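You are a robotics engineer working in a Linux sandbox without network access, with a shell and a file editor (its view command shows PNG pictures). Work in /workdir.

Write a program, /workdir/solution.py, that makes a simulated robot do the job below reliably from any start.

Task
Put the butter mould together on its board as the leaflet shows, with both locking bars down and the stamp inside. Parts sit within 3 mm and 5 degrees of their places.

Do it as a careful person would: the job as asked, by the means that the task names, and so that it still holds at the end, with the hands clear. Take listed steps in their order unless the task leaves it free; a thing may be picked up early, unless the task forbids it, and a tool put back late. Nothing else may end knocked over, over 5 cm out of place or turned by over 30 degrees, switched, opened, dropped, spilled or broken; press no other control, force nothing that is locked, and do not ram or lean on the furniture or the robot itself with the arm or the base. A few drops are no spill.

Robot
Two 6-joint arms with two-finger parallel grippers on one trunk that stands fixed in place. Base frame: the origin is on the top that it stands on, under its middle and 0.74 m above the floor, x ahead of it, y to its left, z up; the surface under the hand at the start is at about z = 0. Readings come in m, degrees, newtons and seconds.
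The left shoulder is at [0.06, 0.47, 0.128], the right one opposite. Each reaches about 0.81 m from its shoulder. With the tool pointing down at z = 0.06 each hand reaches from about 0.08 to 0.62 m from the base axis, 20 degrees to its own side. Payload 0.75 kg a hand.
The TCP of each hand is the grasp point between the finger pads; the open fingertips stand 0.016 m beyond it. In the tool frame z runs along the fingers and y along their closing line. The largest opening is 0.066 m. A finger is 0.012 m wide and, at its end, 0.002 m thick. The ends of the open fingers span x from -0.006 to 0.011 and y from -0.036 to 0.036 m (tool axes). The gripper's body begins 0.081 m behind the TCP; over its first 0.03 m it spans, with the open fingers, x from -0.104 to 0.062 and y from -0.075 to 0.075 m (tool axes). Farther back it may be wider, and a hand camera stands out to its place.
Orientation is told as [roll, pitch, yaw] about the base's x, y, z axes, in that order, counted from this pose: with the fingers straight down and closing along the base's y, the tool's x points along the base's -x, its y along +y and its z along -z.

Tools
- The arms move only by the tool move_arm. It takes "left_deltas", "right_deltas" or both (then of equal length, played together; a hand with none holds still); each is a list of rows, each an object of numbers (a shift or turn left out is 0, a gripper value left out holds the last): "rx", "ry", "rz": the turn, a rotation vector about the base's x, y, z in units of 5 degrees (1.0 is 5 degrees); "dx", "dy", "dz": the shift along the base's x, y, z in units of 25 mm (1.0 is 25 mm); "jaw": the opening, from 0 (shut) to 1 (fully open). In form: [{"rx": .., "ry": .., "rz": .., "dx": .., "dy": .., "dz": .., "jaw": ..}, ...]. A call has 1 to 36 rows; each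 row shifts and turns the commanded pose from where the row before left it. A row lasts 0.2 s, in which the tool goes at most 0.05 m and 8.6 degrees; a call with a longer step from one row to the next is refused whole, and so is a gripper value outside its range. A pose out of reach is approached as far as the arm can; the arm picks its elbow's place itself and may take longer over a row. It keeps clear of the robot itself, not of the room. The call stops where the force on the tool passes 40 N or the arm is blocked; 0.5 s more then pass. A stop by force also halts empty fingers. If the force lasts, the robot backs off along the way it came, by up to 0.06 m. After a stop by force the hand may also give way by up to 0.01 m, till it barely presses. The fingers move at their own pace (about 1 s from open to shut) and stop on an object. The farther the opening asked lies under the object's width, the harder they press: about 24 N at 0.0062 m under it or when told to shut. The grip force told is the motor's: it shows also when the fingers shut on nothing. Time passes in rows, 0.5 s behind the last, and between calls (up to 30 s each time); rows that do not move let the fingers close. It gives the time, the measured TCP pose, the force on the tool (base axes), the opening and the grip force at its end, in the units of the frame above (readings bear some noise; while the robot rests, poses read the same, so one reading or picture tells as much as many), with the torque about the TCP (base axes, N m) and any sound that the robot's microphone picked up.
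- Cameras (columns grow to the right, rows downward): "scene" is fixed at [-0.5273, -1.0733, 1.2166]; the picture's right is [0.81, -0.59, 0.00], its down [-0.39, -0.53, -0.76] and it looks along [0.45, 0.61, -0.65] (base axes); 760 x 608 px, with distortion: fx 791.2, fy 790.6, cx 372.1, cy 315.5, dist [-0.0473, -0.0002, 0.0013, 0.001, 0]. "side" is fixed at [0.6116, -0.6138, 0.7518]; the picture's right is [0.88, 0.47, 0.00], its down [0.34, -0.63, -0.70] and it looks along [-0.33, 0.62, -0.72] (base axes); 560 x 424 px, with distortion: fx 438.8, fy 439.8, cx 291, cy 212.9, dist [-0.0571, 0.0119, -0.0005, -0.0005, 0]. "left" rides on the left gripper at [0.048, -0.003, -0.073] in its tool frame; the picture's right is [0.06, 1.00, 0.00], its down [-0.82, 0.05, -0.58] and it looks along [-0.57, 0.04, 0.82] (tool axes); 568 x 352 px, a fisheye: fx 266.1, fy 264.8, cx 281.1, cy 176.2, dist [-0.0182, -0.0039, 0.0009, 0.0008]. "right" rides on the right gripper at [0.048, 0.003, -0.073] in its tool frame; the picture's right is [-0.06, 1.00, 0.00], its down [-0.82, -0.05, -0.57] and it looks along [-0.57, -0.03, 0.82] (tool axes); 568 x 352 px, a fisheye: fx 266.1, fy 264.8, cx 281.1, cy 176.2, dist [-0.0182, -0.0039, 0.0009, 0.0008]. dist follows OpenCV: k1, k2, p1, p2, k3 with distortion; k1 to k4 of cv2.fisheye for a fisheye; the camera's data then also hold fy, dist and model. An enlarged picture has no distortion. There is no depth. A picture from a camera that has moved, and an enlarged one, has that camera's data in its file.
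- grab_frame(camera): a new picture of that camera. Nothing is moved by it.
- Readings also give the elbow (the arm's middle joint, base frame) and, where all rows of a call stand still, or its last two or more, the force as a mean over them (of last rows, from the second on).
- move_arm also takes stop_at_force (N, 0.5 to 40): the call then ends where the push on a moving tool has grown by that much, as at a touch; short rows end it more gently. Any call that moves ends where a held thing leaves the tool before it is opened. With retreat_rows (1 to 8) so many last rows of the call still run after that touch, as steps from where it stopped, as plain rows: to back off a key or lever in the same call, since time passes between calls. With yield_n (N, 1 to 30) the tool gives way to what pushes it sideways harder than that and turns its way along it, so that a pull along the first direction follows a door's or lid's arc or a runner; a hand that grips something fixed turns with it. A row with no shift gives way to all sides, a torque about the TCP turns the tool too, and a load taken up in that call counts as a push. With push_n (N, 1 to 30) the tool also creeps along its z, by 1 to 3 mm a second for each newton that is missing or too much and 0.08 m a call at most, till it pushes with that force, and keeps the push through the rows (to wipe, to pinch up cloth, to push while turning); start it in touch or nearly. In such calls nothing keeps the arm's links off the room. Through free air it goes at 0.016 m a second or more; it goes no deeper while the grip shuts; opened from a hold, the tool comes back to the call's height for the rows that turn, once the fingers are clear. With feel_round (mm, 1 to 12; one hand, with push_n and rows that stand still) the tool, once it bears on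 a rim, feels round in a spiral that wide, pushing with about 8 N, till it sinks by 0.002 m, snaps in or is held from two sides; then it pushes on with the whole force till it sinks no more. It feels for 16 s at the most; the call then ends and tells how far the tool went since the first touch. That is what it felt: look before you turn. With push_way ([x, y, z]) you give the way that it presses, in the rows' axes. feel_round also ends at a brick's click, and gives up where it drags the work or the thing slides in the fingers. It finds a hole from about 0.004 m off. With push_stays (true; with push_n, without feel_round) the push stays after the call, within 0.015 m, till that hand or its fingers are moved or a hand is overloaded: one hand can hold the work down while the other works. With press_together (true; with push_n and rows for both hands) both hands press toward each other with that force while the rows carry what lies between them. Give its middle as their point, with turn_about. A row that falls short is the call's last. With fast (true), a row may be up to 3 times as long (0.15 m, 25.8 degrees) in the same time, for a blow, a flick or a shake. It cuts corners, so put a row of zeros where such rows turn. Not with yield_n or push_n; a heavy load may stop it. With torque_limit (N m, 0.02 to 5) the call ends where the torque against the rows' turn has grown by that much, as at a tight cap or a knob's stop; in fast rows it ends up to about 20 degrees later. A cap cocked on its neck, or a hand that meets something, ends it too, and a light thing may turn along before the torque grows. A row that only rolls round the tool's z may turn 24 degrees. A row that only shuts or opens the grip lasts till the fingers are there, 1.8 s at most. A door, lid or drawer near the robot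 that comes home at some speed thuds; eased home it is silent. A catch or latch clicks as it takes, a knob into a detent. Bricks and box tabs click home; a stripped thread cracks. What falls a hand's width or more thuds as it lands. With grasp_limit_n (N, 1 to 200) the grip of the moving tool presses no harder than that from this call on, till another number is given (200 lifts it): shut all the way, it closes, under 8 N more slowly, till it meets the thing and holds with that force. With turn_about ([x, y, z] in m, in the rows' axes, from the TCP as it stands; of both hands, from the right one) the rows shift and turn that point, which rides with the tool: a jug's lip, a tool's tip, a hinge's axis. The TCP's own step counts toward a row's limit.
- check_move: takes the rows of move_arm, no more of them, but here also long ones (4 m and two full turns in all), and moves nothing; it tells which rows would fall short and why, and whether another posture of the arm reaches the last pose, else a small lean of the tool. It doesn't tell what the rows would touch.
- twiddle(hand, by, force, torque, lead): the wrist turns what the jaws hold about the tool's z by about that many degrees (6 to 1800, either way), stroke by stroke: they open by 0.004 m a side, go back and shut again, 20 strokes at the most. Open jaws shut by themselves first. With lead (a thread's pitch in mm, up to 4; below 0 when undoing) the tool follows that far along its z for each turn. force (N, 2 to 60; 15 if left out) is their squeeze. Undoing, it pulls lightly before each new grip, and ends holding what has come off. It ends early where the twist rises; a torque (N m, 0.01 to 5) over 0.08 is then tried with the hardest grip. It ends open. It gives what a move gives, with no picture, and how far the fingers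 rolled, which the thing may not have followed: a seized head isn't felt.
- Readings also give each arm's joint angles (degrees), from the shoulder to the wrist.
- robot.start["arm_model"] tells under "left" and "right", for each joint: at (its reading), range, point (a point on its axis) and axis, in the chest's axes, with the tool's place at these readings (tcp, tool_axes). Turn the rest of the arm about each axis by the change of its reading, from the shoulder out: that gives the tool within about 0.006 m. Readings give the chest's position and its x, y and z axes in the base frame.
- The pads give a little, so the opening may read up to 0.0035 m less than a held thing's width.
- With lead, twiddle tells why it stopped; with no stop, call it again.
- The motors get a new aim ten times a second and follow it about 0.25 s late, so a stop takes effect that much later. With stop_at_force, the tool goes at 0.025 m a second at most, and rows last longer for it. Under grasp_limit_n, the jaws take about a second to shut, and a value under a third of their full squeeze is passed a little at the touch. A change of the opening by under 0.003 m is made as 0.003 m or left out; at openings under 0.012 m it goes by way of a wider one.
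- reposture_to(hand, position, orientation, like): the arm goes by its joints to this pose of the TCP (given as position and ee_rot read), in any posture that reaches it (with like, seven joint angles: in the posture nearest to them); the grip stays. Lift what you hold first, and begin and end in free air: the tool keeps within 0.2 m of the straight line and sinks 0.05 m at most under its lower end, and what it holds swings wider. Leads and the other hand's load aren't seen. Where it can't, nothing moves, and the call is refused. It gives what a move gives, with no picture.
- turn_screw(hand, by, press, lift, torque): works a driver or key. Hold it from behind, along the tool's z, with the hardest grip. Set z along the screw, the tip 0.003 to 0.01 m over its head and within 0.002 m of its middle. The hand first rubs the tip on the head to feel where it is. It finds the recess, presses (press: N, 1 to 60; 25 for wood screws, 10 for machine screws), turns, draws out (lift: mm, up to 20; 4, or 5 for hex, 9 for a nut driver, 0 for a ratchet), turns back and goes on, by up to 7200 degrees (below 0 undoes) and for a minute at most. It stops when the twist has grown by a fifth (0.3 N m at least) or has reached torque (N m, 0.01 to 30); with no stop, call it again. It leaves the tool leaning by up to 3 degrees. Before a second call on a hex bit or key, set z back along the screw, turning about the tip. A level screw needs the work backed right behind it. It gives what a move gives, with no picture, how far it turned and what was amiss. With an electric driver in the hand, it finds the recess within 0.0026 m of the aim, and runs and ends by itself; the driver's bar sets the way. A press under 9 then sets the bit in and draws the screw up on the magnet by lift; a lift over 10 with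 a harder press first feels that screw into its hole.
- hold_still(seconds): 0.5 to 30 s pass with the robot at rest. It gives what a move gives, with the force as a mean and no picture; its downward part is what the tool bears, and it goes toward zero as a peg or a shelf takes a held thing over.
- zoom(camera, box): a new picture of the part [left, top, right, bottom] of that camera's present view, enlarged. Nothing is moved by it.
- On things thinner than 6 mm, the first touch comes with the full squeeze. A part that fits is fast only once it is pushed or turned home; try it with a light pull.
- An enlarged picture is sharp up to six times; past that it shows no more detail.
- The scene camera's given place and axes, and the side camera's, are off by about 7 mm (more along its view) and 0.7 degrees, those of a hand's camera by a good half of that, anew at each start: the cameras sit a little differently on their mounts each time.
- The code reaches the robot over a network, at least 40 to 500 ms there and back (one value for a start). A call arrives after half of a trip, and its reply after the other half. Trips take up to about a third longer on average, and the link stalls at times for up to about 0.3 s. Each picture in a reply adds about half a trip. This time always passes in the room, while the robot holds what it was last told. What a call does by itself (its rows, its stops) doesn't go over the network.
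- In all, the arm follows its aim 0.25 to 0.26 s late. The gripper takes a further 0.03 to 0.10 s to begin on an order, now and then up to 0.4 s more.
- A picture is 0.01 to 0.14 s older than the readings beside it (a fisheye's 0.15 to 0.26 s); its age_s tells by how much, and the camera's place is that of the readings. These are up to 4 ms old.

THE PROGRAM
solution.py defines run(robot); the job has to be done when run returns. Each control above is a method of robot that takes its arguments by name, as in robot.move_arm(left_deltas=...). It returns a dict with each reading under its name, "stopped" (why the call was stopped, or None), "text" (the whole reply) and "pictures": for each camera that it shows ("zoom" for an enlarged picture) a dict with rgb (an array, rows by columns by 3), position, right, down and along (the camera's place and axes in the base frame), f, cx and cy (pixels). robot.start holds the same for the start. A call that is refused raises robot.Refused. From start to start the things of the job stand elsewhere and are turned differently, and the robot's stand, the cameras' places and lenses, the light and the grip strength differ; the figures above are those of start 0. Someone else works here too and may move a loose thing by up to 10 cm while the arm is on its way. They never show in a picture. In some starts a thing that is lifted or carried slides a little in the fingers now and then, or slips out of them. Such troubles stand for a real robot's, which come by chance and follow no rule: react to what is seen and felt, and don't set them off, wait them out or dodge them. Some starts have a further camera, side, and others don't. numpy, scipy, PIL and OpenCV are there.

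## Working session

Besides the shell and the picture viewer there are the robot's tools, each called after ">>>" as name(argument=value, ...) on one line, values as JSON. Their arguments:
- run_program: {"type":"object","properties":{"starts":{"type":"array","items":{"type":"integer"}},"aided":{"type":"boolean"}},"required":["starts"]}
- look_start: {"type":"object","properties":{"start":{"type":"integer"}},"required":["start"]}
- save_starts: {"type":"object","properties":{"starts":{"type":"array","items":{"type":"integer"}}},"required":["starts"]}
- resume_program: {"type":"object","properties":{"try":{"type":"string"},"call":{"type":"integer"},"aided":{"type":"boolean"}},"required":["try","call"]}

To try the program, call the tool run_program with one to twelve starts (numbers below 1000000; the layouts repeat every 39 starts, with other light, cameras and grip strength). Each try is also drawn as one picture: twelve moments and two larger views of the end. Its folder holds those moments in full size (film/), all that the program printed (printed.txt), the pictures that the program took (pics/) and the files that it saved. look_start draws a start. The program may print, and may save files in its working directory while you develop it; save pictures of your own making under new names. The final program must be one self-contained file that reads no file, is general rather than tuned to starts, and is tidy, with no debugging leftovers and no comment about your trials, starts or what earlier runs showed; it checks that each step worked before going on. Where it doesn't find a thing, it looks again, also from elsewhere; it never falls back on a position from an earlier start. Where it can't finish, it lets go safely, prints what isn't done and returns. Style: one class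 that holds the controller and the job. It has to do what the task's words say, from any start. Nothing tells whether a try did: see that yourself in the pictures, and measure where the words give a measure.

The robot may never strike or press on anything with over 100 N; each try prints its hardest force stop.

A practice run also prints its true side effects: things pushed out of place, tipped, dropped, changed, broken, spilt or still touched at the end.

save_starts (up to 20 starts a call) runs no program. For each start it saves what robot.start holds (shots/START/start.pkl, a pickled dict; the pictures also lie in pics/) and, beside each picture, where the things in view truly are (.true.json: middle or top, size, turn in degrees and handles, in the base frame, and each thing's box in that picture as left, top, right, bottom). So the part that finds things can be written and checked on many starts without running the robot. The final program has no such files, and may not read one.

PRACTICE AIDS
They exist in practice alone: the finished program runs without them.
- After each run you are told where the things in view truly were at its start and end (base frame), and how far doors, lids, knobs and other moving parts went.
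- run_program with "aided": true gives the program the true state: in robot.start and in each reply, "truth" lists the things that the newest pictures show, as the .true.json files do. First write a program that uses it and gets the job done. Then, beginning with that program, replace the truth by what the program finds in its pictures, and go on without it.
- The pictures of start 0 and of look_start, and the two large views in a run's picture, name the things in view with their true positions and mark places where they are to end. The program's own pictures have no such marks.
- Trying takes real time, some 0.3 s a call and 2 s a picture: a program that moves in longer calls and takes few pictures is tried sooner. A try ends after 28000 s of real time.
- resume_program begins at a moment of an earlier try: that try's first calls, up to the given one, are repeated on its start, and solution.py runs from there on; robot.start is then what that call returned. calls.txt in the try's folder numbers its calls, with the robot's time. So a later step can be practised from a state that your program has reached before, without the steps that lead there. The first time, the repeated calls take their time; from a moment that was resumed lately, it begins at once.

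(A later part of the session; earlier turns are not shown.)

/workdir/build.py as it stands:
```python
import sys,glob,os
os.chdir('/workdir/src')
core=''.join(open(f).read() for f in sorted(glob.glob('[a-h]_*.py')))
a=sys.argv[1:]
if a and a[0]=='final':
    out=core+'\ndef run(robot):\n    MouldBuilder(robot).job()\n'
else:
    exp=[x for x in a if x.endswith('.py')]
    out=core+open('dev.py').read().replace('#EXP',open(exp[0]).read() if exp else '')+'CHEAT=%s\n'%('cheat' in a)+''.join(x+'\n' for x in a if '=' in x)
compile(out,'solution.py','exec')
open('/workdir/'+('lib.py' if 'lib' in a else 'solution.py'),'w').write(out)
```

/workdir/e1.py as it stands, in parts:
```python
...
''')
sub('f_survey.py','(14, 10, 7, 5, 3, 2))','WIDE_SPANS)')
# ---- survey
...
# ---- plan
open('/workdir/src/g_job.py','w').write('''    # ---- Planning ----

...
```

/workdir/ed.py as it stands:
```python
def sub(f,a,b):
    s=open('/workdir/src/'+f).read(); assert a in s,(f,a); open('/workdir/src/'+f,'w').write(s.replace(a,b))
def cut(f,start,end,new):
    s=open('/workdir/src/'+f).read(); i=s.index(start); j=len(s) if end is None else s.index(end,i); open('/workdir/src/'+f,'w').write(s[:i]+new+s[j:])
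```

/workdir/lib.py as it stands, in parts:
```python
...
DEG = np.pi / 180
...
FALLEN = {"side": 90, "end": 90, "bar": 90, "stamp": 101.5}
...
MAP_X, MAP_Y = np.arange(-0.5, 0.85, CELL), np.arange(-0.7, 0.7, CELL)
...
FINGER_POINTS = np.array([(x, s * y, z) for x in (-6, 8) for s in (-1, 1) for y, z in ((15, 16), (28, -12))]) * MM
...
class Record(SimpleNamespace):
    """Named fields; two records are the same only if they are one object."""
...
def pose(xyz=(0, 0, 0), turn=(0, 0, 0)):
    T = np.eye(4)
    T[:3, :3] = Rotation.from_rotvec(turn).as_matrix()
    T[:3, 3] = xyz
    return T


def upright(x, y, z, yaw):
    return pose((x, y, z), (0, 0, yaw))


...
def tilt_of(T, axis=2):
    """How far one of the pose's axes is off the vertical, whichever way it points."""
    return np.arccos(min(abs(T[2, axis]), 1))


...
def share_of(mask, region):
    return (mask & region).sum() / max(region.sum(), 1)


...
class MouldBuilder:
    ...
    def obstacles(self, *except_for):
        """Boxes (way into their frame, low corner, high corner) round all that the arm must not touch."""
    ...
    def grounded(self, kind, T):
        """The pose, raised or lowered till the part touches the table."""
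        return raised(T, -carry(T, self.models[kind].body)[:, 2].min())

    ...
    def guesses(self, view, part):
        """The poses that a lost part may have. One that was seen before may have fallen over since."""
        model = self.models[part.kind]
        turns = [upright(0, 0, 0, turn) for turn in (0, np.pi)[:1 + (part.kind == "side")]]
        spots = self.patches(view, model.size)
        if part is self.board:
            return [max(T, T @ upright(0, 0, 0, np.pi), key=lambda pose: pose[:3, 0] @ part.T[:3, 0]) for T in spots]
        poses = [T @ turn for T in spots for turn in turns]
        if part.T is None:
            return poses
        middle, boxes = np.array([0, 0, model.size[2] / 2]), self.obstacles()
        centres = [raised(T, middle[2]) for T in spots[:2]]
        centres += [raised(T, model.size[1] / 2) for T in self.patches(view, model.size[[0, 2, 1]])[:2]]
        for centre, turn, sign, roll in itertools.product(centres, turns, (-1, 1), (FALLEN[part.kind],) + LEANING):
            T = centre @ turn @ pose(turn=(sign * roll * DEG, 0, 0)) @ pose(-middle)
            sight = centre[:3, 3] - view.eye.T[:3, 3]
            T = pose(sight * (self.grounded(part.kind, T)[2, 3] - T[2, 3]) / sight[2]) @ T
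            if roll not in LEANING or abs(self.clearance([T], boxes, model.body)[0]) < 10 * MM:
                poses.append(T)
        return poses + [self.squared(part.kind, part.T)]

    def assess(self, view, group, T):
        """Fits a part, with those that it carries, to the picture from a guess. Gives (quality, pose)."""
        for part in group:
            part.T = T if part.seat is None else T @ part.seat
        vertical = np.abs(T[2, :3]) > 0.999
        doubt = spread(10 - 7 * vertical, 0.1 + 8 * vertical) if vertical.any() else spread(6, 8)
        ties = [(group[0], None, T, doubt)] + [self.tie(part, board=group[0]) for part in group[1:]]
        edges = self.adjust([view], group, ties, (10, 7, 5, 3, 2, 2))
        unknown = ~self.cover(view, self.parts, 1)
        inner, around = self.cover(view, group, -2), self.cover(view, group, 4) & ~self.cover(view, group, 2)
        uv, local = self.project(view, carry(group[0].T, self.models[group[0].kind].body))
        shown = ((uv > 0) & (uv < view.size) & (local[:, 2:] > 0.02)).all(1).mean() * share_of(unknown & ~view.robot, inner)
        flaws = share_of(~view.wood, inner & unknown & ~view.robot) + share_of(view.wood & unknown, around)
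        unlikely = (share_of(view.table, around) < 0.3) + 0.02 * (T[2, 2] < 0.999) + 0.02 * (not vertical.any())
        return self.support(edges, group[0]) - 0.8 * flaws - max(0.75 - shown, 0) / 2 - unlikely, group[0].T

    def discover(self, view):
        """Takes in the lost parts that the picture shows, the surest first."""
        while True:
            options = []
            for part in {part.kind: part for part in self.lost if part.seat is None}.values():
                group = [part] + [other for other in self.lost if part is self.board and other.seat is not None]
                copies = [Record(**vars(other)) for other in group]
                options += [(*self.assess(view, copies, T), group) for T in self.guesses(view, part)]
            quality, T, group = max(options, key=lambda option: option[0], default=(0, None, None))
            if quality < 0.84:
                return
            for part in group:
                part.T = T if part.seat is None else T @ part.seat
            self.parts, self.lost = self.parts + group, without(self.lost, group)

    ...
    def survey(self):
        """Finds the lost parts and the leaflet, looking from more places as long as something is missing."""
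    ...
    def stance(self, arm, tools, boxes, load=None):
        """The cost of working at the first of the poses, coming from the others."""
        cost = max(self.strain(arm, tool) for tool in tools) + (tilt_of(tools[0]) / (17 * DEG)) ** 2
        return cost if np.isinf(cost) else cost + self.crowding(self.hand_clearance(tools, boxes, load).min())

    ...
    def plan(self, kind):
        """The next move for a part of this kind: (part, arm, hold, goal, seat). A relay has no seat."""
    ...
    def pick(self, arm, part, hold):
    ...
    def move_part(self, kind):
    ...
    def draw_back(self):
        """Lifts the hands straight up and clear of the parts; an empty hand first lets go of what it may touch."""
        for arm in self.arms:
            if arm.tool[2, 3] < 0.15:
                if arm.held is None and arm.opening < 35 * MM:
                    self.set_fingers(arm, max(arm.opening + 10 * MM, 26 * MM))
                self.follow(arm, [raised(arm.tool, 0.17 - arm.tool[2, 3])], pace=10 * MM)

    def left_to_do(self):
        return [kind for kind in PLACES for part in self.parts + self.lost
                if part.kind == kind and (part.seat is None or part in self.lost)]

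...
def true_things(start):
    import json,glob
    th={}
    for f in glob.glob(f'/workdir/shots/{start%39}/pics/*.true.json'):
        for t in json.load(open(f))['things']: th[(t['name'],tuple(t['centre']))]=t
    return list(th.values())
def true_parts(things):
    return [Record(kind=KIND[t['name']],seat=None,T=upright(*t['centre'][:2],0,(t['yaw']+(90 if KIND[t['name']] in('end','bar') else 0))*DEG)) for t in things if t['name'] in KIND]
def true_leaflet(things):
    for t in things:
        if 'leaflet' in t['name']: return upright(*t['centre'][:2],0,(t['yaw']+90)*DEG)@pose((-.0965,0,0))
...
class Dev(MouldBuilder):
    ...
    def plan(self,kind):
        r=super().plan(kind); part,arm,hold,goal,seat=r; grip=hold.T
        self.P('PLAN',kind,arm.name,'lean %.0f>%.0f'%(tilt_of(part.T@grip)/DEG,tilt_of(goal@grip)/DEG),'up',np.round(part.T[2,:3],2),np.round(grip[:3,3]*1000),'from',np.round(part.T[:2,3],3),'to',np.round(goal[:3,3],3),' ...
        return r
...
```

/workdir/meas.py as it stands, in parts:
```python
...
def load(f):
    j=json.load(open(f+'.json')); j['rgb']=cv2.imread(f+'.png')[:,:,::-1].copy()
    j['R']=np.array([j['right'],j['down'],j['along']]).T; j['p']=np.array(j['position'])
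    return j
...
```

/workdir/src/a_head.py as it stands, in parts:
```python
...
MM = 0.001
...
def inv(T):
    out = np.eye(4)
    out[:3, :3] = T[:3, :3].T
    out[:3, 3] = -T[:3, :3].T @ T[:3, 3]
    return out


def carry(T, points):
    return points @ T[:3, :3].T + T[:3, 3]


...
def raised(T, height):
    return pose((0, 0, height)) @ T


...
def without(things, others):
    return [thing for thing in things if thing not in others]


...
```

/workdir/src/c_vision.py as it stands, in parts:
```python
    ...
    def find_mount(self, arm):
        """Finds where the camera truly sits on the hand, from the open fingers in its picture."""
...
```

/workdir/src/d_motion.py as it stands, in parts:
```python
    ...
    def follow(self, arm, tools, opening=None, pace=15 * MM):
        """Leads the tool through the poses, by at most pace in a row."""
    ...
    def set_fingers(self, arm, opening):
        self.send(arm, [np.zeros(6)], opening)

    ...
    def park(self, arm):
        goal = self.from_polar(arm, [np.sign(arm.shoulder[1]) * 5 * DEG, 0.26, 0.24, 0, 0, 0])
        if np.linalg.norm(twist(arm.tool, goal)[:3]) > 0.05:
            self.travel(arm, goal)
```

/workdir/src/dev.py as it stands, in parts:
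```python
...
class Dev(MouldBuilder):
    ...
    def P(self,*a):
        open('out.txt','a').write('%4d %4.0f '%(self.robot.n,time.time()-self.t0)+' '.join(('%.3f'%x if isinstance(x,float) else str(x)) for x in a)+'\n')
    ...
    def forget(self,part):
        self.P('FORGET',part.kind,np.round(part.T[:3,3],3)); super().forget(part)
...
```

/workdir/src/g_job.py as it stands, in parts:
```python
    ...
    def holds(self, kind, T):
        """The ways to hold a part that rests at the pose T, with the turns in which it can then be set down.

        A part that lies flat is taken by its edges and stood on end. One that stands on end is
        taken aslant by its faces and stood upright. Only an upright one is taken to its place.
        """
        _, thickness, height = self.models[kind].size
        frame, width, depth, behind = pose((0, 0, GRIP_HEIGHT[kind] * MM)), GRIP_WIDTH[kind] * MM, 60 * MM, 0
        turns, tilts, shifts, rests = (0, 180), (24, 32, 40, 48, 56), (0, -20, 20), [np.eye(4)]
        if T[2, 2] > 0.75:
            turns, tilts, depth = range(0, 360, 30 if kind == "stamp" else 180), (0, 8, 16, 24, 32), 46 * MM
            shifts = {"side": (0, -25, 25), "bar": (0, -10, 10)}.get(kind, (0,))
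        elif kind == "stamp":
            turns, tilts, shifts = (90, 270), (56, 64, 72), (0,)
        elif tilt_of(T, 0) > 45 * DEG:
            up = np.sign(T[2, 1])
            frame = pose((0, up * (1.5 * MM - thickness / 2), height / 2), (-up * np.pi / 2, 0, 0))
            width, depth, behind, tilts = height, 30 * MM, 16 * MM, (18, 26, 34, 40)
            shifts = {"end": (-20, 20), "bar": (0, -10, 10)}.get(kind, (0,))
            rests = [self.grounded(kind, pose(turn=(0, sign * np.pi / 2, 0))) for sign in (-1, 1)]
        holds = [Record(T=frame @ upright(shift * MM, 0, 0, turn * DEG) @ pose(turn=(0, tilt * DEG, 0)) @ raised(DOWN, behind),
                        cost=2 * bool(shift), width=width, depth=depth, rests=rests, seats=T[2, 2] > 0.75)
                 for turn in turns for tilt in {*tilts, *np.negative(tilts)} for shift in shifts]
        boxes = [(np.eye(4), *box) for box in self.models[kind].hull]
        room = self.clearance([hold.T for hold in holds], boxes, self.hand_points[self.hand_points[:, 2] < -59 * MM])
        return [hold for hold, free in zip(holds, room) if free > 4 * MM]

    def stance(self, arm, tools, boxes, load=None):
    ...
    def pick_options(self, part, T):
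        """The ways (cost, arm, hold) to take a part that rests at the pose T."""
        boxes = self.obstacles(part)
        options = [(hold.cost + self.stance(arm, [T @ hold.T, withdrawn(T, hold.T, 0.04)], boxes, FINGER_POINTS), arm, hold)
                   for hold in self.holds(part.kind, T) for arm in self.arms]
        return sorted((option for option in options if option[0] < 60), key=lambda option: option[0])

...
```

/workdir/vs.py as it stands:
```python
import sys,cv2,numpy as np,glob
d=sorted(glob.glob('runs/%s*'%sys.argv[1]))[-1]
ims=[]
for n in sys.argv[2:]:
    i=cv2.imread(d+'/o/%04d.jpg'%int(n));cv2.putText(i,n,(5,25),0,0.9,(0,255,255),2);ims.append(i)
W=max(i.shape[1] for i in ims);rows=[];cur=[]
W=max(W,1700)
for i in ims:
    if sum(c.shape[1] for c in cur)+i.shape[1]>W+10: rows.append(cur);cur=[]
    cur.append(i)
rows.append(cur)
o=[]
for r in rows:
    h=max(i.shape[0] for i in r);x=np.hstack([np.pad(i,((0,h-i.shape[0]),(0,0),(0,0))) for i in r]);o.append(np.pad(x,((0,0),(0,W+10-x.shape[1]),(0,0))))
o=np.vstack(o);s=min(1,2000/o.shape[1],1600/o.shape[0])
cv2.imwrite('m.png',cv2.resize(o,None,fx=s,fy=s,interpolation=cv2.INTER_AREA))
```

```bash
cd /workdir && cat > e2.py <<'EOF'
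from ed import *
sub('f_survey.py','key=lambda pose: pose[:3, 0] @ part.T[:3, 0])','key=lambda way: way[:3, 0] @ part.T[:3, 0])')
sub('f_survey.py','''        for part in group:
            part.T = T if part.seat is None else T @ part.seat
        vertical''','''        moved = 0 if group[0].T is None else min(np.linalg.norm((T - group[0].T)[:2, 3]), 0.07)
        group = [Record(kind=part.kind, seat=part.seat, T=T if part.seat is None else T @ part.seat) for part in group]
        vertical''')
sub('f_survey.py','''        unlikely = (share_of(view.table, around) < 0.3) + 0.02 * (T[2, 2] < 0.999) + 0.02 * (not vertical.any())
''','''        unlikely = (share_of(view.table, around) < 0.3) + 0.02 * (not vertical.any()) + 0.3 * moved * (T[2, 2] < 0.999)
''')
sub('f_survey.py','''                copies = [Record(**vars(other)) for other in group]
                options += [(*self.assess(view, copies, T), group)''','''                options += [(*self.assess(view, group, T), group)''')
EOF
python3 e2.py; python3 build.py lib; cat > t14.py <<'EOF'
from lib import *
import pickle,sys,time
def setup(L):
    class R: 
        start=pickle.load(open(f'shots/{L}/start.pkl','rb')); Refused=Exception
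    m=MouldBuilder(R)
    th=true_things(L); m.parts=true_parts(th); m.board=[p for p in m.parts if p.kind=='board'][0]; m.leaflet=true_leaflet(th); m.lost=[]
    m.wall=upright(m.leaflet[0,3]+0.25,0,0,0)
    m.table[:]=0; m.table[(MAP_X>m.wall[0,3]-0.8)&(MAP_X<m.wall[0,3])]=(np.abs(MAP_Y)<0.62)
    return m
if __name__=='__main__':
  rng=np.random.default_rng(1)
  for L in map(int,sys.argv[1:]):
    m=setup(L); fall=rng.choice(7)
    n=0;s=''
    while m.left_to_do():
        kind=m.left_to_do()[0]
        if n==fall:
            p=[p for p in m.parts if p.kind==kind and p.seat is None]
            for q in p[1:]: m.parts.remove(q); m.lost.append(q)
            p=p[0]; sg=rng.choice([-1,1])
            p.T=m.grounded(kind,p.T@pose((0,-sg*0.008,0),(sg*FALLEN[kind]*DEG,0,0))); fall=-1
        t=time.time()
        try: part,arm,hold,goal,seat=m.plan(kind)
        except RuntimeError as e: s+=str(e); break
        if not hold.seats or seat is None:
            c1=m.stance(arm,[part.T@hold.T],m.obstacles(part),FINGER_POINTS); c2=m.stance(arm,[goal@hold.T],m.obstacles(part))
            s+=' %s %s %.0f>%.0f%s c%.0f,%.0f @(%.2f,%.2f) %.0fs |'%(kind,arm.name[0],tilt_of(part.T@hold.T)/DEG,tilt_of(goal@hold.T)/DEG,'c' if (goal@hold.T)[2,0]<0 else 'b',c1,c2,*goal[:2,3],time.time()-t)
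        part.T,part.seat=goal,seat
        if seat is not None: n+=1; m.parts+=m.lost; m.lost=[]
    print(L,s,flush=True)
EOF
(python3 t14.py $(seq 0 2 38) > /tmp/a.txt &) ; python3 t14.py $(seq 1 2 37) > /tmp/b.txt; sleep 20; cat /tmp/a.txt /tmp/b.txt
```

```text
0  end r 40>50b c7,9 @(0.04,-0.19) 5s | end r 42>48c c7,9 @(0.14,-0.08) 5s | bar r 0>0b c0,0 @(0.12,0.04) 0s |
2  bar r 40>50b c7,9 @(0.10,-0.12) 7s | bar r 50>40c c10,6 @(0.15,-0.00) 18s |
4  side l 34>56b c4,11 @(0.14,0.19) 4s | side r 50>40b c9,6 @(0.00,-0.15) 3s |
6  side l 16>16c c1,1 @(0.40,0.13) 4s | end r 0>0b c0,0 @(0.34,-0.01) 0s | bar r 40>50b c7,9 @(0.04,-0.18) 7s | bar r 42>48c c8,9 @(0.40,0.08) 4s |
8  side l 34>56b c4,11 @(0.16,0.16) 3s | side l 50>40b c9,6 @(0.19,0.23) 7s |
10  end r 0>0b c0,0 @(0.23,0.02) 0s |no arm can bring the stamp to its place
12  side l 34>56b c4,11 @(0.12,0.16) 3s | side l 42>48b c6,11 @(0.15,0.24) 1s |
14  side l 34>56b c4,11 @(0.27,0.16) 2s | side l 50>40b c9,6 @(0.06,0.26) 7s |
16  end r 0>0b c0,0 @(0.14,0.00) 0s | end r 0>0b c0,0 @(0.14,0.03) 0s | bar r 40>50b c7,9 @(0.23,-0.15) 9s | bar r 50>40c c9,6 @(0.17,0.13) 7s | bar r 0>0b c0,0 @(0.22,0.01) 0s |
18  side l 34>56b c4,11 @(0.07,0.14) 4s | side l 50>40b c9,6 @(0.24,0.22) 2s |
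20  end r 0>0b c0,0 @(0.15,0.01) 0s | bar r 8>8c c0,0 @(0.14,-0.05) 1s | stamp l 45>56b c10,11 @(0.05,0.21) 2s |
22  end r 0>0b c0,0 @(0.11,0.06) 0s | bar r 40>50b c7,9 @(0.04,-0.11) 5s | bar r 50>40c c10,6 @(0.11,0.17) 4s |
24  bar l 40>50b c6,9 @(0.05,0.16) 7s | bar l 50>40b c9,7 @(0.05,0.21) 3s |
26  end r 34>56c c5,11 @(0.08,-0.18) 4s | end r 34>56c c5,12 @(0.14,0.23) 2s |
28  side l 34>56c c5,11 @(0.29,-0.12) 3s | side r 50>40b c9,6 @(0.22,-0.04) 9s | end r 0>0b c0,0 @(0.22,-0.04) 0s | bar r 0>0b c0,0 @(0.28,-0.02) 0s |
30  side l 34>56b c4,11 @(0.32,0.10) 3s | side l 50>40b c9,6 @(0.06,0.26) 5s |
32  stamp l 37>64c c7,14 @(0.05,-0.20) 20s |
1  end r 34>56c c5,11 @(0.42,0.07) 3s | end l 50>40b c9,6 @(0.14,0.17) 5s |
3  bar r 18>72c c3,20 @(-0.08,-0.14) 2s | bar r 50>40c c10,6 @(0.33,0.09) 3s |
5  side r 34>56c c5,11 @(0.26,0.12) 3s | side l 50>40b c9,6 @(0.13,0.17) 7s | side l 0>0b c0,0 @(0.16,0.01) 1s | end r 0>0b c0,0 @(0.18,-0.03) 0s | bar r 0>0b c0,0 @(0.16,-0.04) 0s |
7  bar r 40>50b c7,9 @(0.00,-0.19) 8s | bar r 42>48c c7,9 @(-0.14,0.05) 15s |
9  side l 34>56b c4,11 @(0.22,0.18) 3s | side r 42>48b c6,11 @(0.01,-0.17) 3s |
11  end r 0>0b c0,0 @(0.15,0.04) 0s | bar r 0>0b c0,0 @(0.14,-0.04) 0s | stamp l 45>56b c10,11 @(0.09,0.21) 5s |
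13  side l 34>56b c4,11 @(0.20,0.19) 3s | side l 50>40b c9,6 @(0.15,0.23) 4s |
15  side l 18>72b c1,18 @(0.26,0.19) 2s | side l 42>48b c6,11 @(0.03,0.28) 4s |
17  bar r 40>50b c7,9 @(0.08,-0.18) 7s | bar r 42>48c c8,10 @(0.21,-0.11) 3s |
19  side l 34>56b c4,11 @(0.18,0.16) 4s | side l 50>40b c9,6 @(0.07,0.19) 4s |
21  stamp l 37>64c c7,14 @(0.34,-0.09) 3s |
23  bar r 26>64c c3,14 @(0.20,0.12) 4s | bar r 50>40b c11,7 @(0.18,0.04) 8s | stamp l 0>0b c0,0 @(0.19,0.05) 1s |
25  bar r 40>50b c7,9 @(0.10,-0.18) 7s | bar r 42>48b c6,37 @(0.16,-0.19) 5s |
27  end r 40>50b c7,9 @(0.08,-0.18) 5s | end r 34>56c c8,12 @(0.14,0.20) 1s |
29  side l 34>56c c5,11 @(0.02,-0.10) 2s | side r 50>40b c9,6 @(0.02,-0.23) 3s |
31  side l 34>56b c4,11 @(0.09,0.17) 3s | side l 50>40b c9,6 @(0.19,0.28) 3s | end r 0>0b c0,0 @(0.13,0.01) 0s | bar r 0>0b c0,0 @(0.12,0.05) 1s |
33  stamp r 45>56b c35,11 @(0.17,-0.17) 26s |
35  end r 40>50b c7,9 @(0.34,-0.13) 4s | end r 50>40b c9,6 @(0.06,-0.21) 3s |
37  stamp l 29>72c c30,18 @(0.12,-0.15) 8s |Traceback (most recent call last):
  File "/workdir/t14.py", line 14, in <module>
    m=setup(L); fall=rng.choice(7)
  File "/workdir/t14.py", line 8, in setup
    m.wall=upright(m.leaflet[0,3]+0.25,0,0,0)
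                   ~~~~~~~~~^^^^^
TypeError: 'NoneType' object is not subscriptable
```

```bash
cd /workdir && cat > e3.py <<'EOF'
from ed import *
sub('g_job.py','''        return [hold for hold, free in zip(holds, room) if free > 4 * MM]''','''        return [hold for hold, free in zip(holds, room)
                if free > 4 * MM and max(carry(rest @ hold.T, self.hand_points)[:, 2].min() for rest in rests) > 6 * MM]''')
EOF
python3 e3.py; cat > src/dev_exp6.py <<'EOF'
def topple(self,kind):
    part,arm,hold,goal,seat=self.plan(kind)
    if kind=='stamp':
        opts=[o for o in self.pick_options(part,part.T) if abs(o[2].T[0,1])>0.99]; _,arm,hold=opts[0]
    for other in without(self.arms,[arm]): self.park(other)
    self.pick(arm,part,hold)
    T=arm.taken_from; best=None
    for sg in (1,-1):
        G=raised(self.grounded(kind,T@pose(turn=(sg*(62 if kind=='stamp' else 33)*DEG,0,0))),0.012)
        c=self.stance(arm,[G@inv(arm.grip)],self.obstacles(part))+self.random.random()
        if best is None or c<best[0]: best=(c,G)
    self.P('TOPPLE',kind,best[0])
    self.follow(arm,[raised(best[1],0.03)@inv(arm.grip),best[1]@inv(arm.grip)])
    arm.held=None; self.set_fingers(arm,0.066)
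    self.follow(arm,[arm.tool@pose((0,0,-0.06))]); self.follow(arm,[raised(arm.tool,0.04)])
    part.T=T; self.forget(part)
    return part
def job(self):
    for arm in self.arms: self.find_mount(arm)
    self.survey()
    start=int(os.getcwd().split('start')[-1].split('_')[0])
    kinds=KINDS[start%len(KINDS):]+KINDS[:start%len(KINDS)]
    for kind in kinds:
        part=None
        for _ in range(6):
            try:
                self.draw_back(); self.survey()
                if part is None:
                    part=topple(self,kind); raise LookupError('toppled')
                while part.T[2,2]<0.99 or any(a.held for a in self.arms):
                    self.only=part; self.move_part(kind); self.only=None
                self.P('RIGHTED',kind); break
            except LookupError as e: self.only=None; print('Looking again',e)
            except RuntimeError as e: self.only=None; print('Giving up',e); break
_plan=Dev.plan
def plan(self,kind):
    o=[p for p in self.parts if p.kind==kind and getattr(self,'only',None) and p is not self.only]
    for p in o: p.seat=pose((9,9,9))
    try: return _plan(self,kind)
    finally:
        for p in o: p.seat=None
Dev.job=job; Dev.plan=plan
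KINDS=['side','end','bar']
EOF
python3 build.py dev_exp6.py
```

```text
(no output)
```

>>> run_program(starts=[12,1,17], aided=true)

```text
start 12: the program ran to its end; ended at 220 s after 202 calls; force stops 0; side effects: none; picture: runs/016_start12/film.png
truly, at the start (base frame, m): mould board middle [0.253, 0.022, 0.011], turned 152.0 degrees; grooved mould side middle [0.185, 0.225, 0.03], turned -168.0 degrees; mould end middle [0.128, -0.18, 0.026], turned -54.0 degrees; notched locking bar middle [0.426, 0.033, 0.014], turned 2.0 degrees; grooved mould side middle [0.332, 0.36, 0.03], turned 99.0 degrees; mould end middle [0.225, -0.299, 0.026], turned -110.0 degrees; notched locking bar middle [0.325, -0.185, 0.014], turned -13.0 degrees; butter stamp middle [0.436, 0.206, 0.042], turned 146.0 degrees; mould leaflet middle [0.622, 0.003, 0.133], turned -88.0 degrees
truly, at the end (base frame, m): mould board middle [0.253, 0.022, 0.011], turned 152.0 degrees; grooved mould side middle [0.185, 0.225, 0.03], turned -168.0 degrees; mould end middle [0.145, -0.216, 0.026], turned 167.0 degrees; notched locking bar middle [0.426, 0.033, 0.014], turned 2.0 degrees; grooved mould side middle [0.335, 0.361, 0.03], turned 99.0 degrees; mould end middle [0.225, -0.299, 0.026], turned -110.0 degrees; notched locking bar middle [0.328, -0.181, 0.014], turned -15.0 degrees; butter stamp middle [0.436, 0.206, 0.042], turned 146.0 degrees; mould leaflet middle [0.622, 0.003, 0.133], turned -88.0 degrees
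Looking again toppled
Looking again toppled
Looking again toppled

start 1: the program ran to its end; ended at 430 s after 324 calls; force stops 0; side effects: none; picture: runs/016_start1/film.png
truly, at the start (base frame, m): mould board middle [0.205, -0.047, 0.011], turned -23.0 degrees; grooved mould side middle [0.099, 0.241, 0.03], turned -49.0 degrees; mould end middle [0.191, -0.214, 0.026], turned -109.0 degrees; notched locking bar middle [0.355, -0.271, 0.014], turned -68.0 degrees; grooved mould side middle [0.396, 0.342, 0.03], turned 37.0 degrees; mould end middle [0.058, -0.24, 0.026], turned -133.0 degrees; notched locking bar middle [0.257, -0.372, 0.014], turned 74.0 degrees; butter stamp middle [0.392, 0.196, 0.042], turned 78.0 degrees; mould leaflet middle [0.57, -0.099, 0.133], turned -95.0 degrees
truly, at the end (base frame, m): mould board middle [0.205, -0.047, 0.011], turned -23.0 degrees; grooved mould side middle [0.099, 0.241, 0.03], turned -49.0 degrees; mould end middle [0.191, -0.214, 0.026], turned -109.0 degrees; notched locking bar middle [-0.06, -0.189, 0.008], turned -32.0 degrees; grooved mould side middle [0.396, 0.342, 0.03], turned 37.0 degrees; mould end middle [0.296, 0.137, 0.026], turned 35.0 degrees; notched locking bar middle [0.257, -0.372, 0.014], turned 74.0 degrees; butter stamp middle [0.392, 0.196, 0.042], turned 78.0 degrees
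Looking again toppled
Looking again the left arm finds no way
Looking again the left hand did not arrive
Looking again the left hand did not arrive
Looking again the left hand did not arrive
Looking again the left hand did not arrive
Looking again toppled
Looking again the bar is not where it was
Looking again the bar is not where it was
Looking again the bar is not where it was
Looking again the bar is not where it was
Looking again the right arm finds no way
Looking again the bar is not where it was
Looking again the right arm finds no way

start 17: the program ran to its end; ended at 259 s after 240 calls; force stops 0; side effects: none; picture: runs/016_start17/film.png
truly, at the start (base frame, m): mould board middle [0.233, 0.021, 0.011], turned -15.0 degrees; grooved mould side middle [0.325, 0.32, 0.03], turned -106.0 degrees; mould end middle [0.237, -0.156, 0.026], turned -89.0 degrees; notched locking bar middle [0.33, -0.263, 0.014], turned -165.0 degrees; grooved mould side middle [0.186, 0.233, 0.03], turned -111.0 degrees; mould end middle [0.16, -0.214, 0.026], turned -101.0 degrees; notched locking bar middle [0.455, 0.0, 0.014], turned -151.0 degrees; butter stamp middle [0.489, 0.262, 0.042], turned 164.0 degrees; mould leaflet middle [0.632, -0.082, 0.133], turned -94.0 degrees
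truly, at the end (base frame, m): mould board middle [0.233, 0.021, 0.011], turned -15.0 degrees; grooved mould side middle [0.325, 0.32, 0.03], turned -106.0 degrees; mould end middle [0.43, -0.095, 0.026], turned 29.0 degrees; notched locking bar middle [0.333, -0.263, 0.014], turned -162.0 degrees; grooved mould side middle [0.19, 0.232, 0.03], turned -111.0 degrees; mould end middle [0.16, -0.214, 0.026], turned -101.0 degrees; notched locking bar middle [0.455, 0.0, 0.014], turned -151.0 degrees; butter stamp middle [0.489, 0.262, 0.042], turned 164.0 degrees; mould leaflet middle [0.632, -0.082, 0.133], turned -94.0 degrees
Looking again toppled
Looking again toppled
Looking again toppled
Looking again the end slipped out of the fingers
```

```bash
cd /workdir; cut -c1-210 runs/016_start12/out.txt | sed 's/SCAN.*lost/SCAN/' | awk '/TOPPLE end/,/RIGHTED end/'; echo; grep -v "  look" runs/016_start1/out.txt | cut -c1-250
```

```text
  76  162 TOPPLE end 4.087
  80  170 FORGET end [ 0.126 -0.176  0.   ]
  80  170 SAY Looking again toppled
  93  190 SCAN [] bo(251,25,-28) en(222,-296,160) st(435,208,145) ba(424,35,92) ba(323,-182,76) si(184,228,-168) si(334,364,99) en(128,-185,36 up[ 0. -1.  0.])
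  93  197 PLAN end right lean 40>50 up [ 0. -1.  0.] [-30.  -8.  26.] from [ 0.128 -0.185] to [ 0.02  -0.18   0.034] RELAY
  96  207   look r 1 d [ -0.19   3.53   0.38 |  0.74  -0.45  -0.28]  bo0.88 en1.00 ba1.00 en1.00
  98  209   look r 1 d [ -0.72   0.58  -1.52 |  0.01   0.00   0.22]  bo0.94 en0.92 ba1.00 en1.00
 101  212   look r 2 d [  0.07  -0.11  -0.51 | -0.09  -0.10  -0.02]  bo0.78 en0.95 ba0.97 en1.00
 106  218   look r 2 d [ -0.50  -0.10   0.22 | -0.04   0.13   0.03] grip [  1.53  -0.46   2.19 |  0.42  -0.32  -2.16] bo0.86 ba0.94 en*0.75 en1.00
 112  232   look r 4 d [  2.79  -0.28   3.30 | -0.21   1.23  -0.09] grip [ -1.64   0.37  -0.35 | -0.57   1.37   2.18] en1.00 en*1.00 bo1.00
 117  238   look r 3 d [ -0.34   0.08   0.85 | -0.25  -0.01   0.13] grip [  0.09  -0.02  -0.01 |  0.08  -0.25  -0.09] en0.98 en*0.99 bo1.00
 122  244 SETDOWN [-1.    -0.003  0.002] low 0.1 [-0.6 -0.3  4.9]
 127  249   look r 2 d [  0.25  -0.01   0.54 |  0.26   0.10  -0.08]  en1.00 en1.00 bo1.00
 127  254 PLAN end right lean 50>40 up [-1.  0.  0.] [ 0.  0. 38.] from [ 0.018 -0.182] to [ 0.144 -0.212  0.   ] RELAY
 130  262   look r 1 d [ -3.17   2.11  -3.11 |  0.75  -0.29  -0.38]  bo0.66 en1.00 en0.96
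 132  264   look r 1 d [ -0.19  -0.20  -0.39 |  0.01   0.02  -0.01]  bo0.92 en1.00 en1.00
 135  267   look r 2 d [ -0.07   0.26  -0.35 | -0.06   0.07   0.07]  bo0.84 en1.00 en1.00
 142  274   look r 2 d [ -0.40  -0.26   0.28 | -0.21  -0.10   0.07] grip [ -0.12  -2.07  -0.48 | -0.00  -0.89  -0.78] bo0.85 en*0.94 en1.00
 148  285   look r 4 d [  0.43  -4.45   0.51 |  0.21   0.62   0.34] grip [ -0.50  -0.00   0.25 |  0.02   0.95  -0.02] en0.81 ba0.96 en*0.98 bo0.91
 153  289   look r 4 d [ -0.05  -0.27   0.02 | -0.13   0.03   0.17] grip [  0.05  -0.05  -0.05 | -0.07  -0.09  -0.03] en0.99 en*0.98 bo1.00 ba0.96
 158  295 SETDOWN [-0.001  0.001  1.   ] low -0.7 [0.1 2.9 5.3]
 163  300   look r 2 d [  0.26  -0.07   0.37 |  0.14  -0.01   0.03]  en1.00 ba0.95 en1.00 bo0.97
 163  300 RIGHTED end

  12   45 SCAN sssllrrxxx lost [] bo(209,-44,-23) en(195,-211,161) en(62,-237,137) ba(262,-369,164) st(396,199,78) ba(360,-268,22) si(103,245,-49) si(399,345,37)
  23   68 SCAN sssllrrxxx lost [] bo(209,-44,-23) en(195,-211,161) en(62,-237,136) ba(262,-369,164) st(396,199,78) ba(360,-268,22) si(103,245,-49) si(399,345,37)
  23   68 PLAN end right lean 0>0 up [-0.  0.  1.] [ 0.  0. 38.] from [ 0.062 -0.237] to [ 0.261 -0.066  0.022] 
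  35   92 TOPPLE end 3.905
  39  101 FORGET end [ 0.062 -0.237  0.   ]
  39  101 SAY Looking again toppled
  52  125 SCAN rrssssllxxxx lost [] bo(209,-44,-23) en(195,-211,161) ba(262,-369,164) st(396,199,78) ba(360,-268,22) si(103,244,-49) si(399,345,37) en(67,-230,138 up[-0. -1. -0.])
  52  129 PLAN end right lean 34>56 up [-0. -1. -0.] [29. -9. 26.] from [ 0.067 -0.23 ] to [-0.052 -0.104  0.034] RELAY
  83  179 SETDOWN [ 1.     0.01  -0.001] low -0.1 [ 0.2 -2.8  6. ]
  88  189 PLAN end left lean 50>40 up [ 1.  0. -0.] [ 0.  0. 38.] from [-0.053 -0.103] to [-0.076  0.176  0.   ] RELAY
  93  225 SAY Looking again the left arm finds no way
 103  239 SCAN sssllrrxxx lost [] bo(209,-44,-23) en(195,-211,161) ba(262,-370,164) st(396,199,79) ba(360,-268,22) si(103,244,-49) si(399,345,37) en(-53,-103,-9 up[ 1. -0.  0.])
 103  244 PLAN end left lean 50>40 up [ 1. -0.  0.] [ 0.  0. 38.] from [-0.053 -0.103] to [0.3  0.14 0.  ] RELAY
 138  310 SETDOWN [ 0.004 -0.004  1.   ] low -0.8 [ 0.  -1.4  5.3]
 143  316 RIGHTED end
 145  319 SAY Looking again the left hand did not arrive
 146  320 SAY Looking again the left hand did not arrive
 147  321 SAY Looking again the left hand did not arrive
 148  322 SAY Looking again the left hand did not arrive
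 159  341 SCAN sssllrrxxx lost [] bo(210,-44,-23) en(196,-211,161) ba(262,-370,164) st(397,199,79) ba(361,-268,22) si(103,244,-48) si(400,345,37) en(301,140,-55)
 159  342 PLAN bar right lean 0>0 up [ 0. -0.  1.] [ 0.  0. 25.] from [ 0.361 -0.268] to [ 0.286 -0.077  0.056] 
 175  368 TOPPLE bar 4.050
 179  376 FORGET bar [ 0.361 -0.268 -0.   ]
 179  376 SAY Looking again toppled
 192  399 SCAN rrssssllxxxx lost [] bo(210,-45,-23) en(196,-211,161) ba(262,-370,164) st(397,198,79) si(103,244,-49) si(400,345,37) en(301,139,-55) ba(367,-279,23 up[-0.  1.  0.])
 192  401 PLAN bar right lean 18>72 up [-0.  1.  0.] [-5.  9. 14.] from [ 0.367 -0.279] to [-0.028 -0.12   0.064] RELAY
 224  452 SETDOWN [ 1.    -0.009  0.002] low 0.1 [ 0.4 -2.4  5.8]
 229  461 PLAN bar right lean 58>32 up [ 1. -0.  0.] [ 0.  0. 25.] from [-0.029 -0.121] to [-0.068 -0.176  0.   ] RELAY
 243  487 SAY Looking again the bar is not where it was
 254  507 SCAN sssllrrxxx lost [] bo(209,-44,-23) en(196,-211,161) ba(262,-370,164) st(396,198,79) si(103,244,-49) si(399,345,37) en(300,140,-55) ba(-30,-116,150 up[ 1.   -0.    0.05])
 254  509 PLAN side right lean 58>29 up [ 1.   -0.    0.05] [-1.  0. 27.] from [-0.03  -0.116] to [-0.004 -0.232  0.   ] RELAY
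 257  516 SAY Looking again the bar is not where it was
 267  531 SCAN sssllrrxxx lost [] bo(210,-44,-23) en(196,-211,161) ba(262,-370,164) st(397,198,79) si(103,244,-49) si(400,345,37) en(301,140,-55) ba(16,-150,150 up[ 0.97 -0.02  0.25])
 267  532 PLAN side right lean 59>17 up [ 0.97 -0.02  0.25] [-8. -1. 37.] from [ 0.016 -0.15 ] to [ 0.036 -0.164  0.   ] RELAY
 270  537 SAY Looking again the bar is not where it was
 280  552 SCAN sssllrrxxx lost [] bo(210,-44,-23) en(196,-211,161) ba(262,-370,164) st(397,198,78) si(103,244,-49) si(400,345,37) en(301,140,-55) ba(62,-180,146 up[0.9  0.   0.43])
 280  553 PLAN side right lean 59>5 up [0.9  0.   0.43] [-13.  -0.  54.] from [ 0.062 -0.18 ] to [ 0.008 -0.176  0.   ] RELAY
 283  558 SAY Looking again the bar is not where it was
 293  574 SCAN sssllrrxxx lost [] bo(210,-44,-23) en(196,-211,161) ba(263,-369,164) st(397,199,79) si(103,244,-48) si(400,345,37) en(301,140,-55) ba(127,-220,144 up[0.97 0.01 0.23])
 293  575 PLAN side right lean 59>17 up [0.97 0.01 0.23] [-6. -0. 52.] from [ 0.127 -0.22 ] to [ 0.012 -0.16   0.   ] RELAY
 296  588 SAY Looking again the right arm finds no way
 306  605 SCAN sssllrrxxx lost [] bo(210,-44,-23) en(196,-211,161) ba(263,-369,164) st(397,199,79) si(103,244,-48) si(400,345,37) en(301,140,-55) ba(127,-220,145 up[0.97 0.01 0.23])
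 306  605 PLAN side right lean 59>17 up [0.97 0.01 0.23] [-6. -0. 52.] from [ 0.127 -0.22 ] to [ 0.012 -0.144  0.   ] RELAY
 311  622 SAY Looking again the bar is not where it was
 321  638 SCAN sssllrrxxx lost [] bo(210,-44,-23) en(196,-210,161) ba(263,-369,164) st(397,199,79) si(104,244,-48) si(400,345,37) en(301,140,-55) ba(190,-255,158 up[ 1.   -0.01  0.03])
 321  643 PLAN side right lean 59>29 up [ 1.   -0.01  0.03] [ 5.  0. 55.] from [ 0.19  -0.255] to [ 0.048 -0.204  0.   ] RELAY
 324  665 SAY Looking again the right arm finds no way
 324  665 END sim 405.100 robot wall 507.007
```

```bash
cd /workdir && awk '$1>=192 && $1<=257' runs/016_start1/out.txt | grep -v SCAN | cut -c1-200; awk '$1>=135 && $1<=149' runs/016_start1/sends.txt; echo; awk '/TOPPLE end/,/RIGHTED end/' runs/016_start17/out.txt | sed 's/SCAN.*lost/SCAN/' | cut -c1-230; python3 vs.py 016_start1/ 229 234 243 2>&1 | tail -1
```

```text
 192  401 PLAN bar right lean 18>72 up [-0.  1.  0.] [-5.  9. 14.] from [ 0.367 -0.279] to [-0.028 -0.12   0.064] RELAY
 195  408   look r 1 d [ -0.10  -0.31  -0.10 |  0.05  -0.13   0.03]  bo1.00 en1.00 ba0.97 ba0.97
 197  411   look r 1 d [ -0.36  -0.23  -0.29 | -0.02   0.03  -0.01]  ba1.00 ba1.00
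 201  415   look r 2 d [  0.43  -0.28   0.56 | -0.07  -0.10  -0.05]  ba0.97 ba1.00 bo0.98 en1.00
 207  422   look r 2 d [ -0.37   0.41   0.49 |  0.13  -0.00   0.04] grip [  0.21  -0.18  -1.40 | -0.12  -0.62   0.32] en1.00 ba0.99 ba*0.99 bo1.00
 213  436   look r 4 d [  1.61   3.47  -3.51 | -0.24  -0.41  -0.13] grip [  0.11  -0.28  -0.14 |  0.07   0.12  -0.43] bo0.96 ba*0.87 en1.00
 218  443   look r 4 d [ -0.04  -0.25   0.06 |  0.13   0.03  -0.03] grip [  0.05  -0.25   0.04 | -0.17   0.01  -0.16] bo0.93 ba*0.90 en0.77
 224  452 SETDOWN [ 1.    -0.009  0.002] low 0.1 [ 0.4 -2.4  5.8]
 229  458   look r 2 d [ -0.44  -0.67   0.07 |  0.11   0.05  -0.02]  bo0.81 ba0.97 en0.66
 229  461 PLAN bar right lean 58>32 up [ 1. -0.  0.] [ 0.  0. 25.] from [-0.029 -0.121] to [-0.068 -0.176  0.   ] RELAY
 232  473   look r 1 d [  4.67  -0.50   0.77 |  0.09  -0.36  -0.11]  bo1.00 ba0.61
 234  475   look r 1 d [  0.18   0.16   0.19 | -0.01   0.09  -0.06]  bo0.92 ba0.61
 237  478   look r 2 d [ -0.05  -0.13   0.02 |  0.01   0.00   0.02]  ba0.65 bo1.00
 243  486   look r 2 d [  0.00   0.00   0.00 |  0.00   0.00   0.00] grip [ -1.31   0.75  -2.83 |  0.34   2.71  -0.15] ba*0.41 bo1.00
 243  487 SAY Looking again the bar is not where it was
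 254  509 PLAN side right lean 58>29 up [ 1.   -0.    0.05] [-1.  0. 27.] from [-0.03  -0.116] to [-0.004 -0.232  0.   ] RELAY
 257  516   look r 1 d [ -0.31   0.04  -0.97 | -0.36  -0.01   0.02] grip [ -1.17   0.73 -11.25 | -0.01  12.05   0.40] bo1.00 ba*0.04
 257  516 SAY Looking again the bar is not where it was
135 l 1 -0.02 0.3 -0.04 -0.0 0.04 -0.02 295.1 142.4 48.3 -1.7 2.1 0.4 0.0108
136 l 1 0.02 -0.02 0.07 -0.06 -0.55 -0.05 295.7 141.4 47.0 0.2 -0.7 0.3 0.0108
137 l 1 -0.03 0.1 0.11 -0.02 -0.31 -0.01 295.6 141.1 45.3 0.9 -1.3 1.4 0.0108
138 l 1 -0.01 0.08 0.04 -0.01 -0.11 -0.01 295.5 141.0 44.4 0.0 -1.4 5.3 0.0108
139 l 1 -0.0 0.04 -0.04 -0.0 0.11 -0.01 295.4 141.1 44.5 0.9 1.0 0.4 0.0108
140 l 1 0.0 0.02 -0.01 0.0 0.09 -0.0 295.3 141.3 44.6 0.8 0.0 0.2 0.0298
141 l 5 0.01 -1.73 -4.82 0.06 7.65 -0.1 296.0 141.9 88.0 -0.3 0.0 -1.1 0.0298
144 l 1 0.0 -0.14 -0.01 -0.0 0.06 -0.0 296.0 141.9 89.2 0.3 0.3 -1.2 0.0397
145 l 10 0.03 -1.12 -6.03 0.02 7.06 -0.04 297.4 141.6 130.9 0.7 0.0 -1.6 0.0397
146 l 6 -0.02 -0.64 -0.04 -0.25 -0.11 0.01 296.9 140.8 135.3 1.7 -2.3 -0.4 0.0397
147 l 6 0.01 -0.38 -0.06 0.28 0.03 0.11 297.6 141.3 138.2 2.5 -2.9 0.0 0.0397
148 l 5 0.01 -0.4 0.24 -0.0 -0.04 0.01 297.2 141.9 140.2 2.2 -3.5 -1.0 0.0397
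149 l 5 0.01 -0.54 0.19 -0.04 0.16 0.06 296.5 142.8 143.8 2.8 -4.8 1.4 0.0397

 113  234 TOPPLE end 4.606
 117  242 FORGET end [ 0.237 -0.158  0.   ]
 117  242 SAY Looking again toppled
 130  261 SCAN [] en(160,-216,169) bo(232,19,-15) si(324,318,-106) ba(455,-1,119) st(489,260,164) ba(334,-265,108) si(189,230,-111) en(240,-158,1 up[ 0. -1.  0.])
 130  266 PLAN end right lean 34>56 up [ 0. -1.  0.] [29. -9. 26.] from [ 0.24  -0.158] to [-0.024 -0.152  0.034] RELAY
 133  275   look r 1 d [  1.43   0.99   4.55 |  0.23   0.15  -0.12]  en1.00 bo1.00 ba0.42 en1.00
 136  278   look r 1 d [  0.06  -0.13  -1.95 |  0.03  -0.09  -0.08]  en1.00 bo1.00 ba0.50 en1.00
 139  281   look r 2 d [ -0.21  -0.01  -0.27 |  0.01  -0.01  -0.02]  en1.00 bo1.00 ba1.00 en0.99
 147  289   look r 2 d [  0.03   0.04   0.37 |  0.04  -0.00  -0.02] grip [  0.82  -0.34   1.30 |  0.06  -1.02  -0.24] en0.83 bo1.00 ba1.00 en*1.00
 149  295 FORGET end [-0.01  -0.145  0.158]
 149  295   STOPPED the end slipped out of the fingers stopped in row 21 (right hand): the held thing left the tool; the commanded pose is now the measured one
 149  295 SAY Looking again the end slipped out of the fingers
 161  313 SCAN [] en(160,-217,170) bo(232,19,-15) si(324,318,-106) ba(455,-1,119) st(489,260,164) ba(334,-265,108) si(189,229,-111) en(68,-84,51 up[ 0. -1.  0.])
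 161  317 PLAN end right lean 40>50 up [ 0. -1.  0.] [-30.  -8.  26.] from [ 0.068 -0.084] to [ 0.2   -0.128  0.034] RELAY
 164  325   look r 1 d [  0.88   0.15   0.05 |  0.24  -0.13  -0.20]  en1.00 bo0.76 en1.00
 166  328   look r 1 d [ -0.35   0.11   0.38 |  0.00   0.06   0.08]  bo0.98 en1.00
 172  333   look r 2 d [  0.22  -0.07  -0.92 | -0.11  -0.01  -0.02]  bo0.92 en1.00 en1.00
 181  344   look r 2 d [ -0.06  -0.01   0.07 | -0.05   0.04   0.04] grip [  0.21  -0.03   1.64 | -0.13   0.34  -0.15] bo0.95 en*0.94 en1.00
 188  362   look r 4 d [  2.20   3.26   6.46 |  0.69  -0.72  -0.15] grip [  0.67   0.38  -0.24 |  0.03   0.37  -0.02] en0.97 bo0.86 en*1.00 ba0.99
 193  368   look r 4 d [  0.39   0.21  -0.16 | -0.36   0.16  -0.16] grip [ -0.74  -0.20   0.11 |  0.11  -0.14   0.18] en1.00 bo1.00 en*1.00 ba0.99
 199  376 SETDOWN [-1.     0.004  0.005] low 0.1 [ 0.9 -1.8  5.2]
 204  382   look r 2 d [  0.08   0.13  -0.03 | -0.12   0.18   0.02]  en0.96 bo1.00 ba0.97 en1.00
 204  384 PLAN end right lean 42>48 up [-1. -0.  0.] [ 0.  0. 38.] from [ 0.202 -0.127] to [ 0.428 -0.096  0.   ] RELAY
 207  393   look r 1 d [ -2.24  -4.65  -1.58 | -0.40  -0.10   0.17]  en1.00 bo1.00 ba1.00 en1.00
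 209  396   look r 1 d [ -0.03  -0.16   0.36 |  0.05   0.15  -0.05]  en1.00 bo1.00 ba1.00 en1.00
 212  398   look r 2 d [ -0.06   0.18  -0.50 |  0.01   0.08  -0.02]  en1.00 bo1.00 ba1.00 en1.00
 217  404   look r 2 d [  0.11  -0.15   0.38 |  0.13  -0.15  -0.07] grip [ -0.38   1.39  -0.01 | -0.09   0.25  -1.09] en1.00 bo0.98 en*1.00 ba1.00
 223  416   look r 4 d [  4.23   2.12  -1.64 |  0.38  -0.09  -0.01] grip [  0.22   0.06  -0.36 |  0.11   0.25   0.17] bo0.96 ba0.99 en*0.98 ba1.00
 228  422   look r 4 d [ -0.02  -0.16  -0.42 |  0.02  -0.04  -0.14] grip [ -0.22   0.04   0.04 | -0.01   0.31   0.10] bo0.70 ba0.97 en*0.98 ba1.00
 235  430 SETDOWN [ 0.007 -0.005  1.   ] low -0.8 [-0.7 -0.7  5.9]
 240  435   look r 2 d [ -0.03   0.06   0.30 | -0.26   0.04   0.03]  bo0.86 ba0.99 en0.98
 240  435 RIGHTED end
AttributeError: 'NoneType' object has no attribute 'shape'
```

```bash
cd /workdir && sed -i "s|sorted(glob.glob('runs/%s\*'%sys.argv\[1\]))\[-1\]|sorted(glob.glob('runs/%s*'%sys.argv[1]))[0]|" vs.py && python3 vs.py 016_start1 237 243
```

```text
(no output)
```

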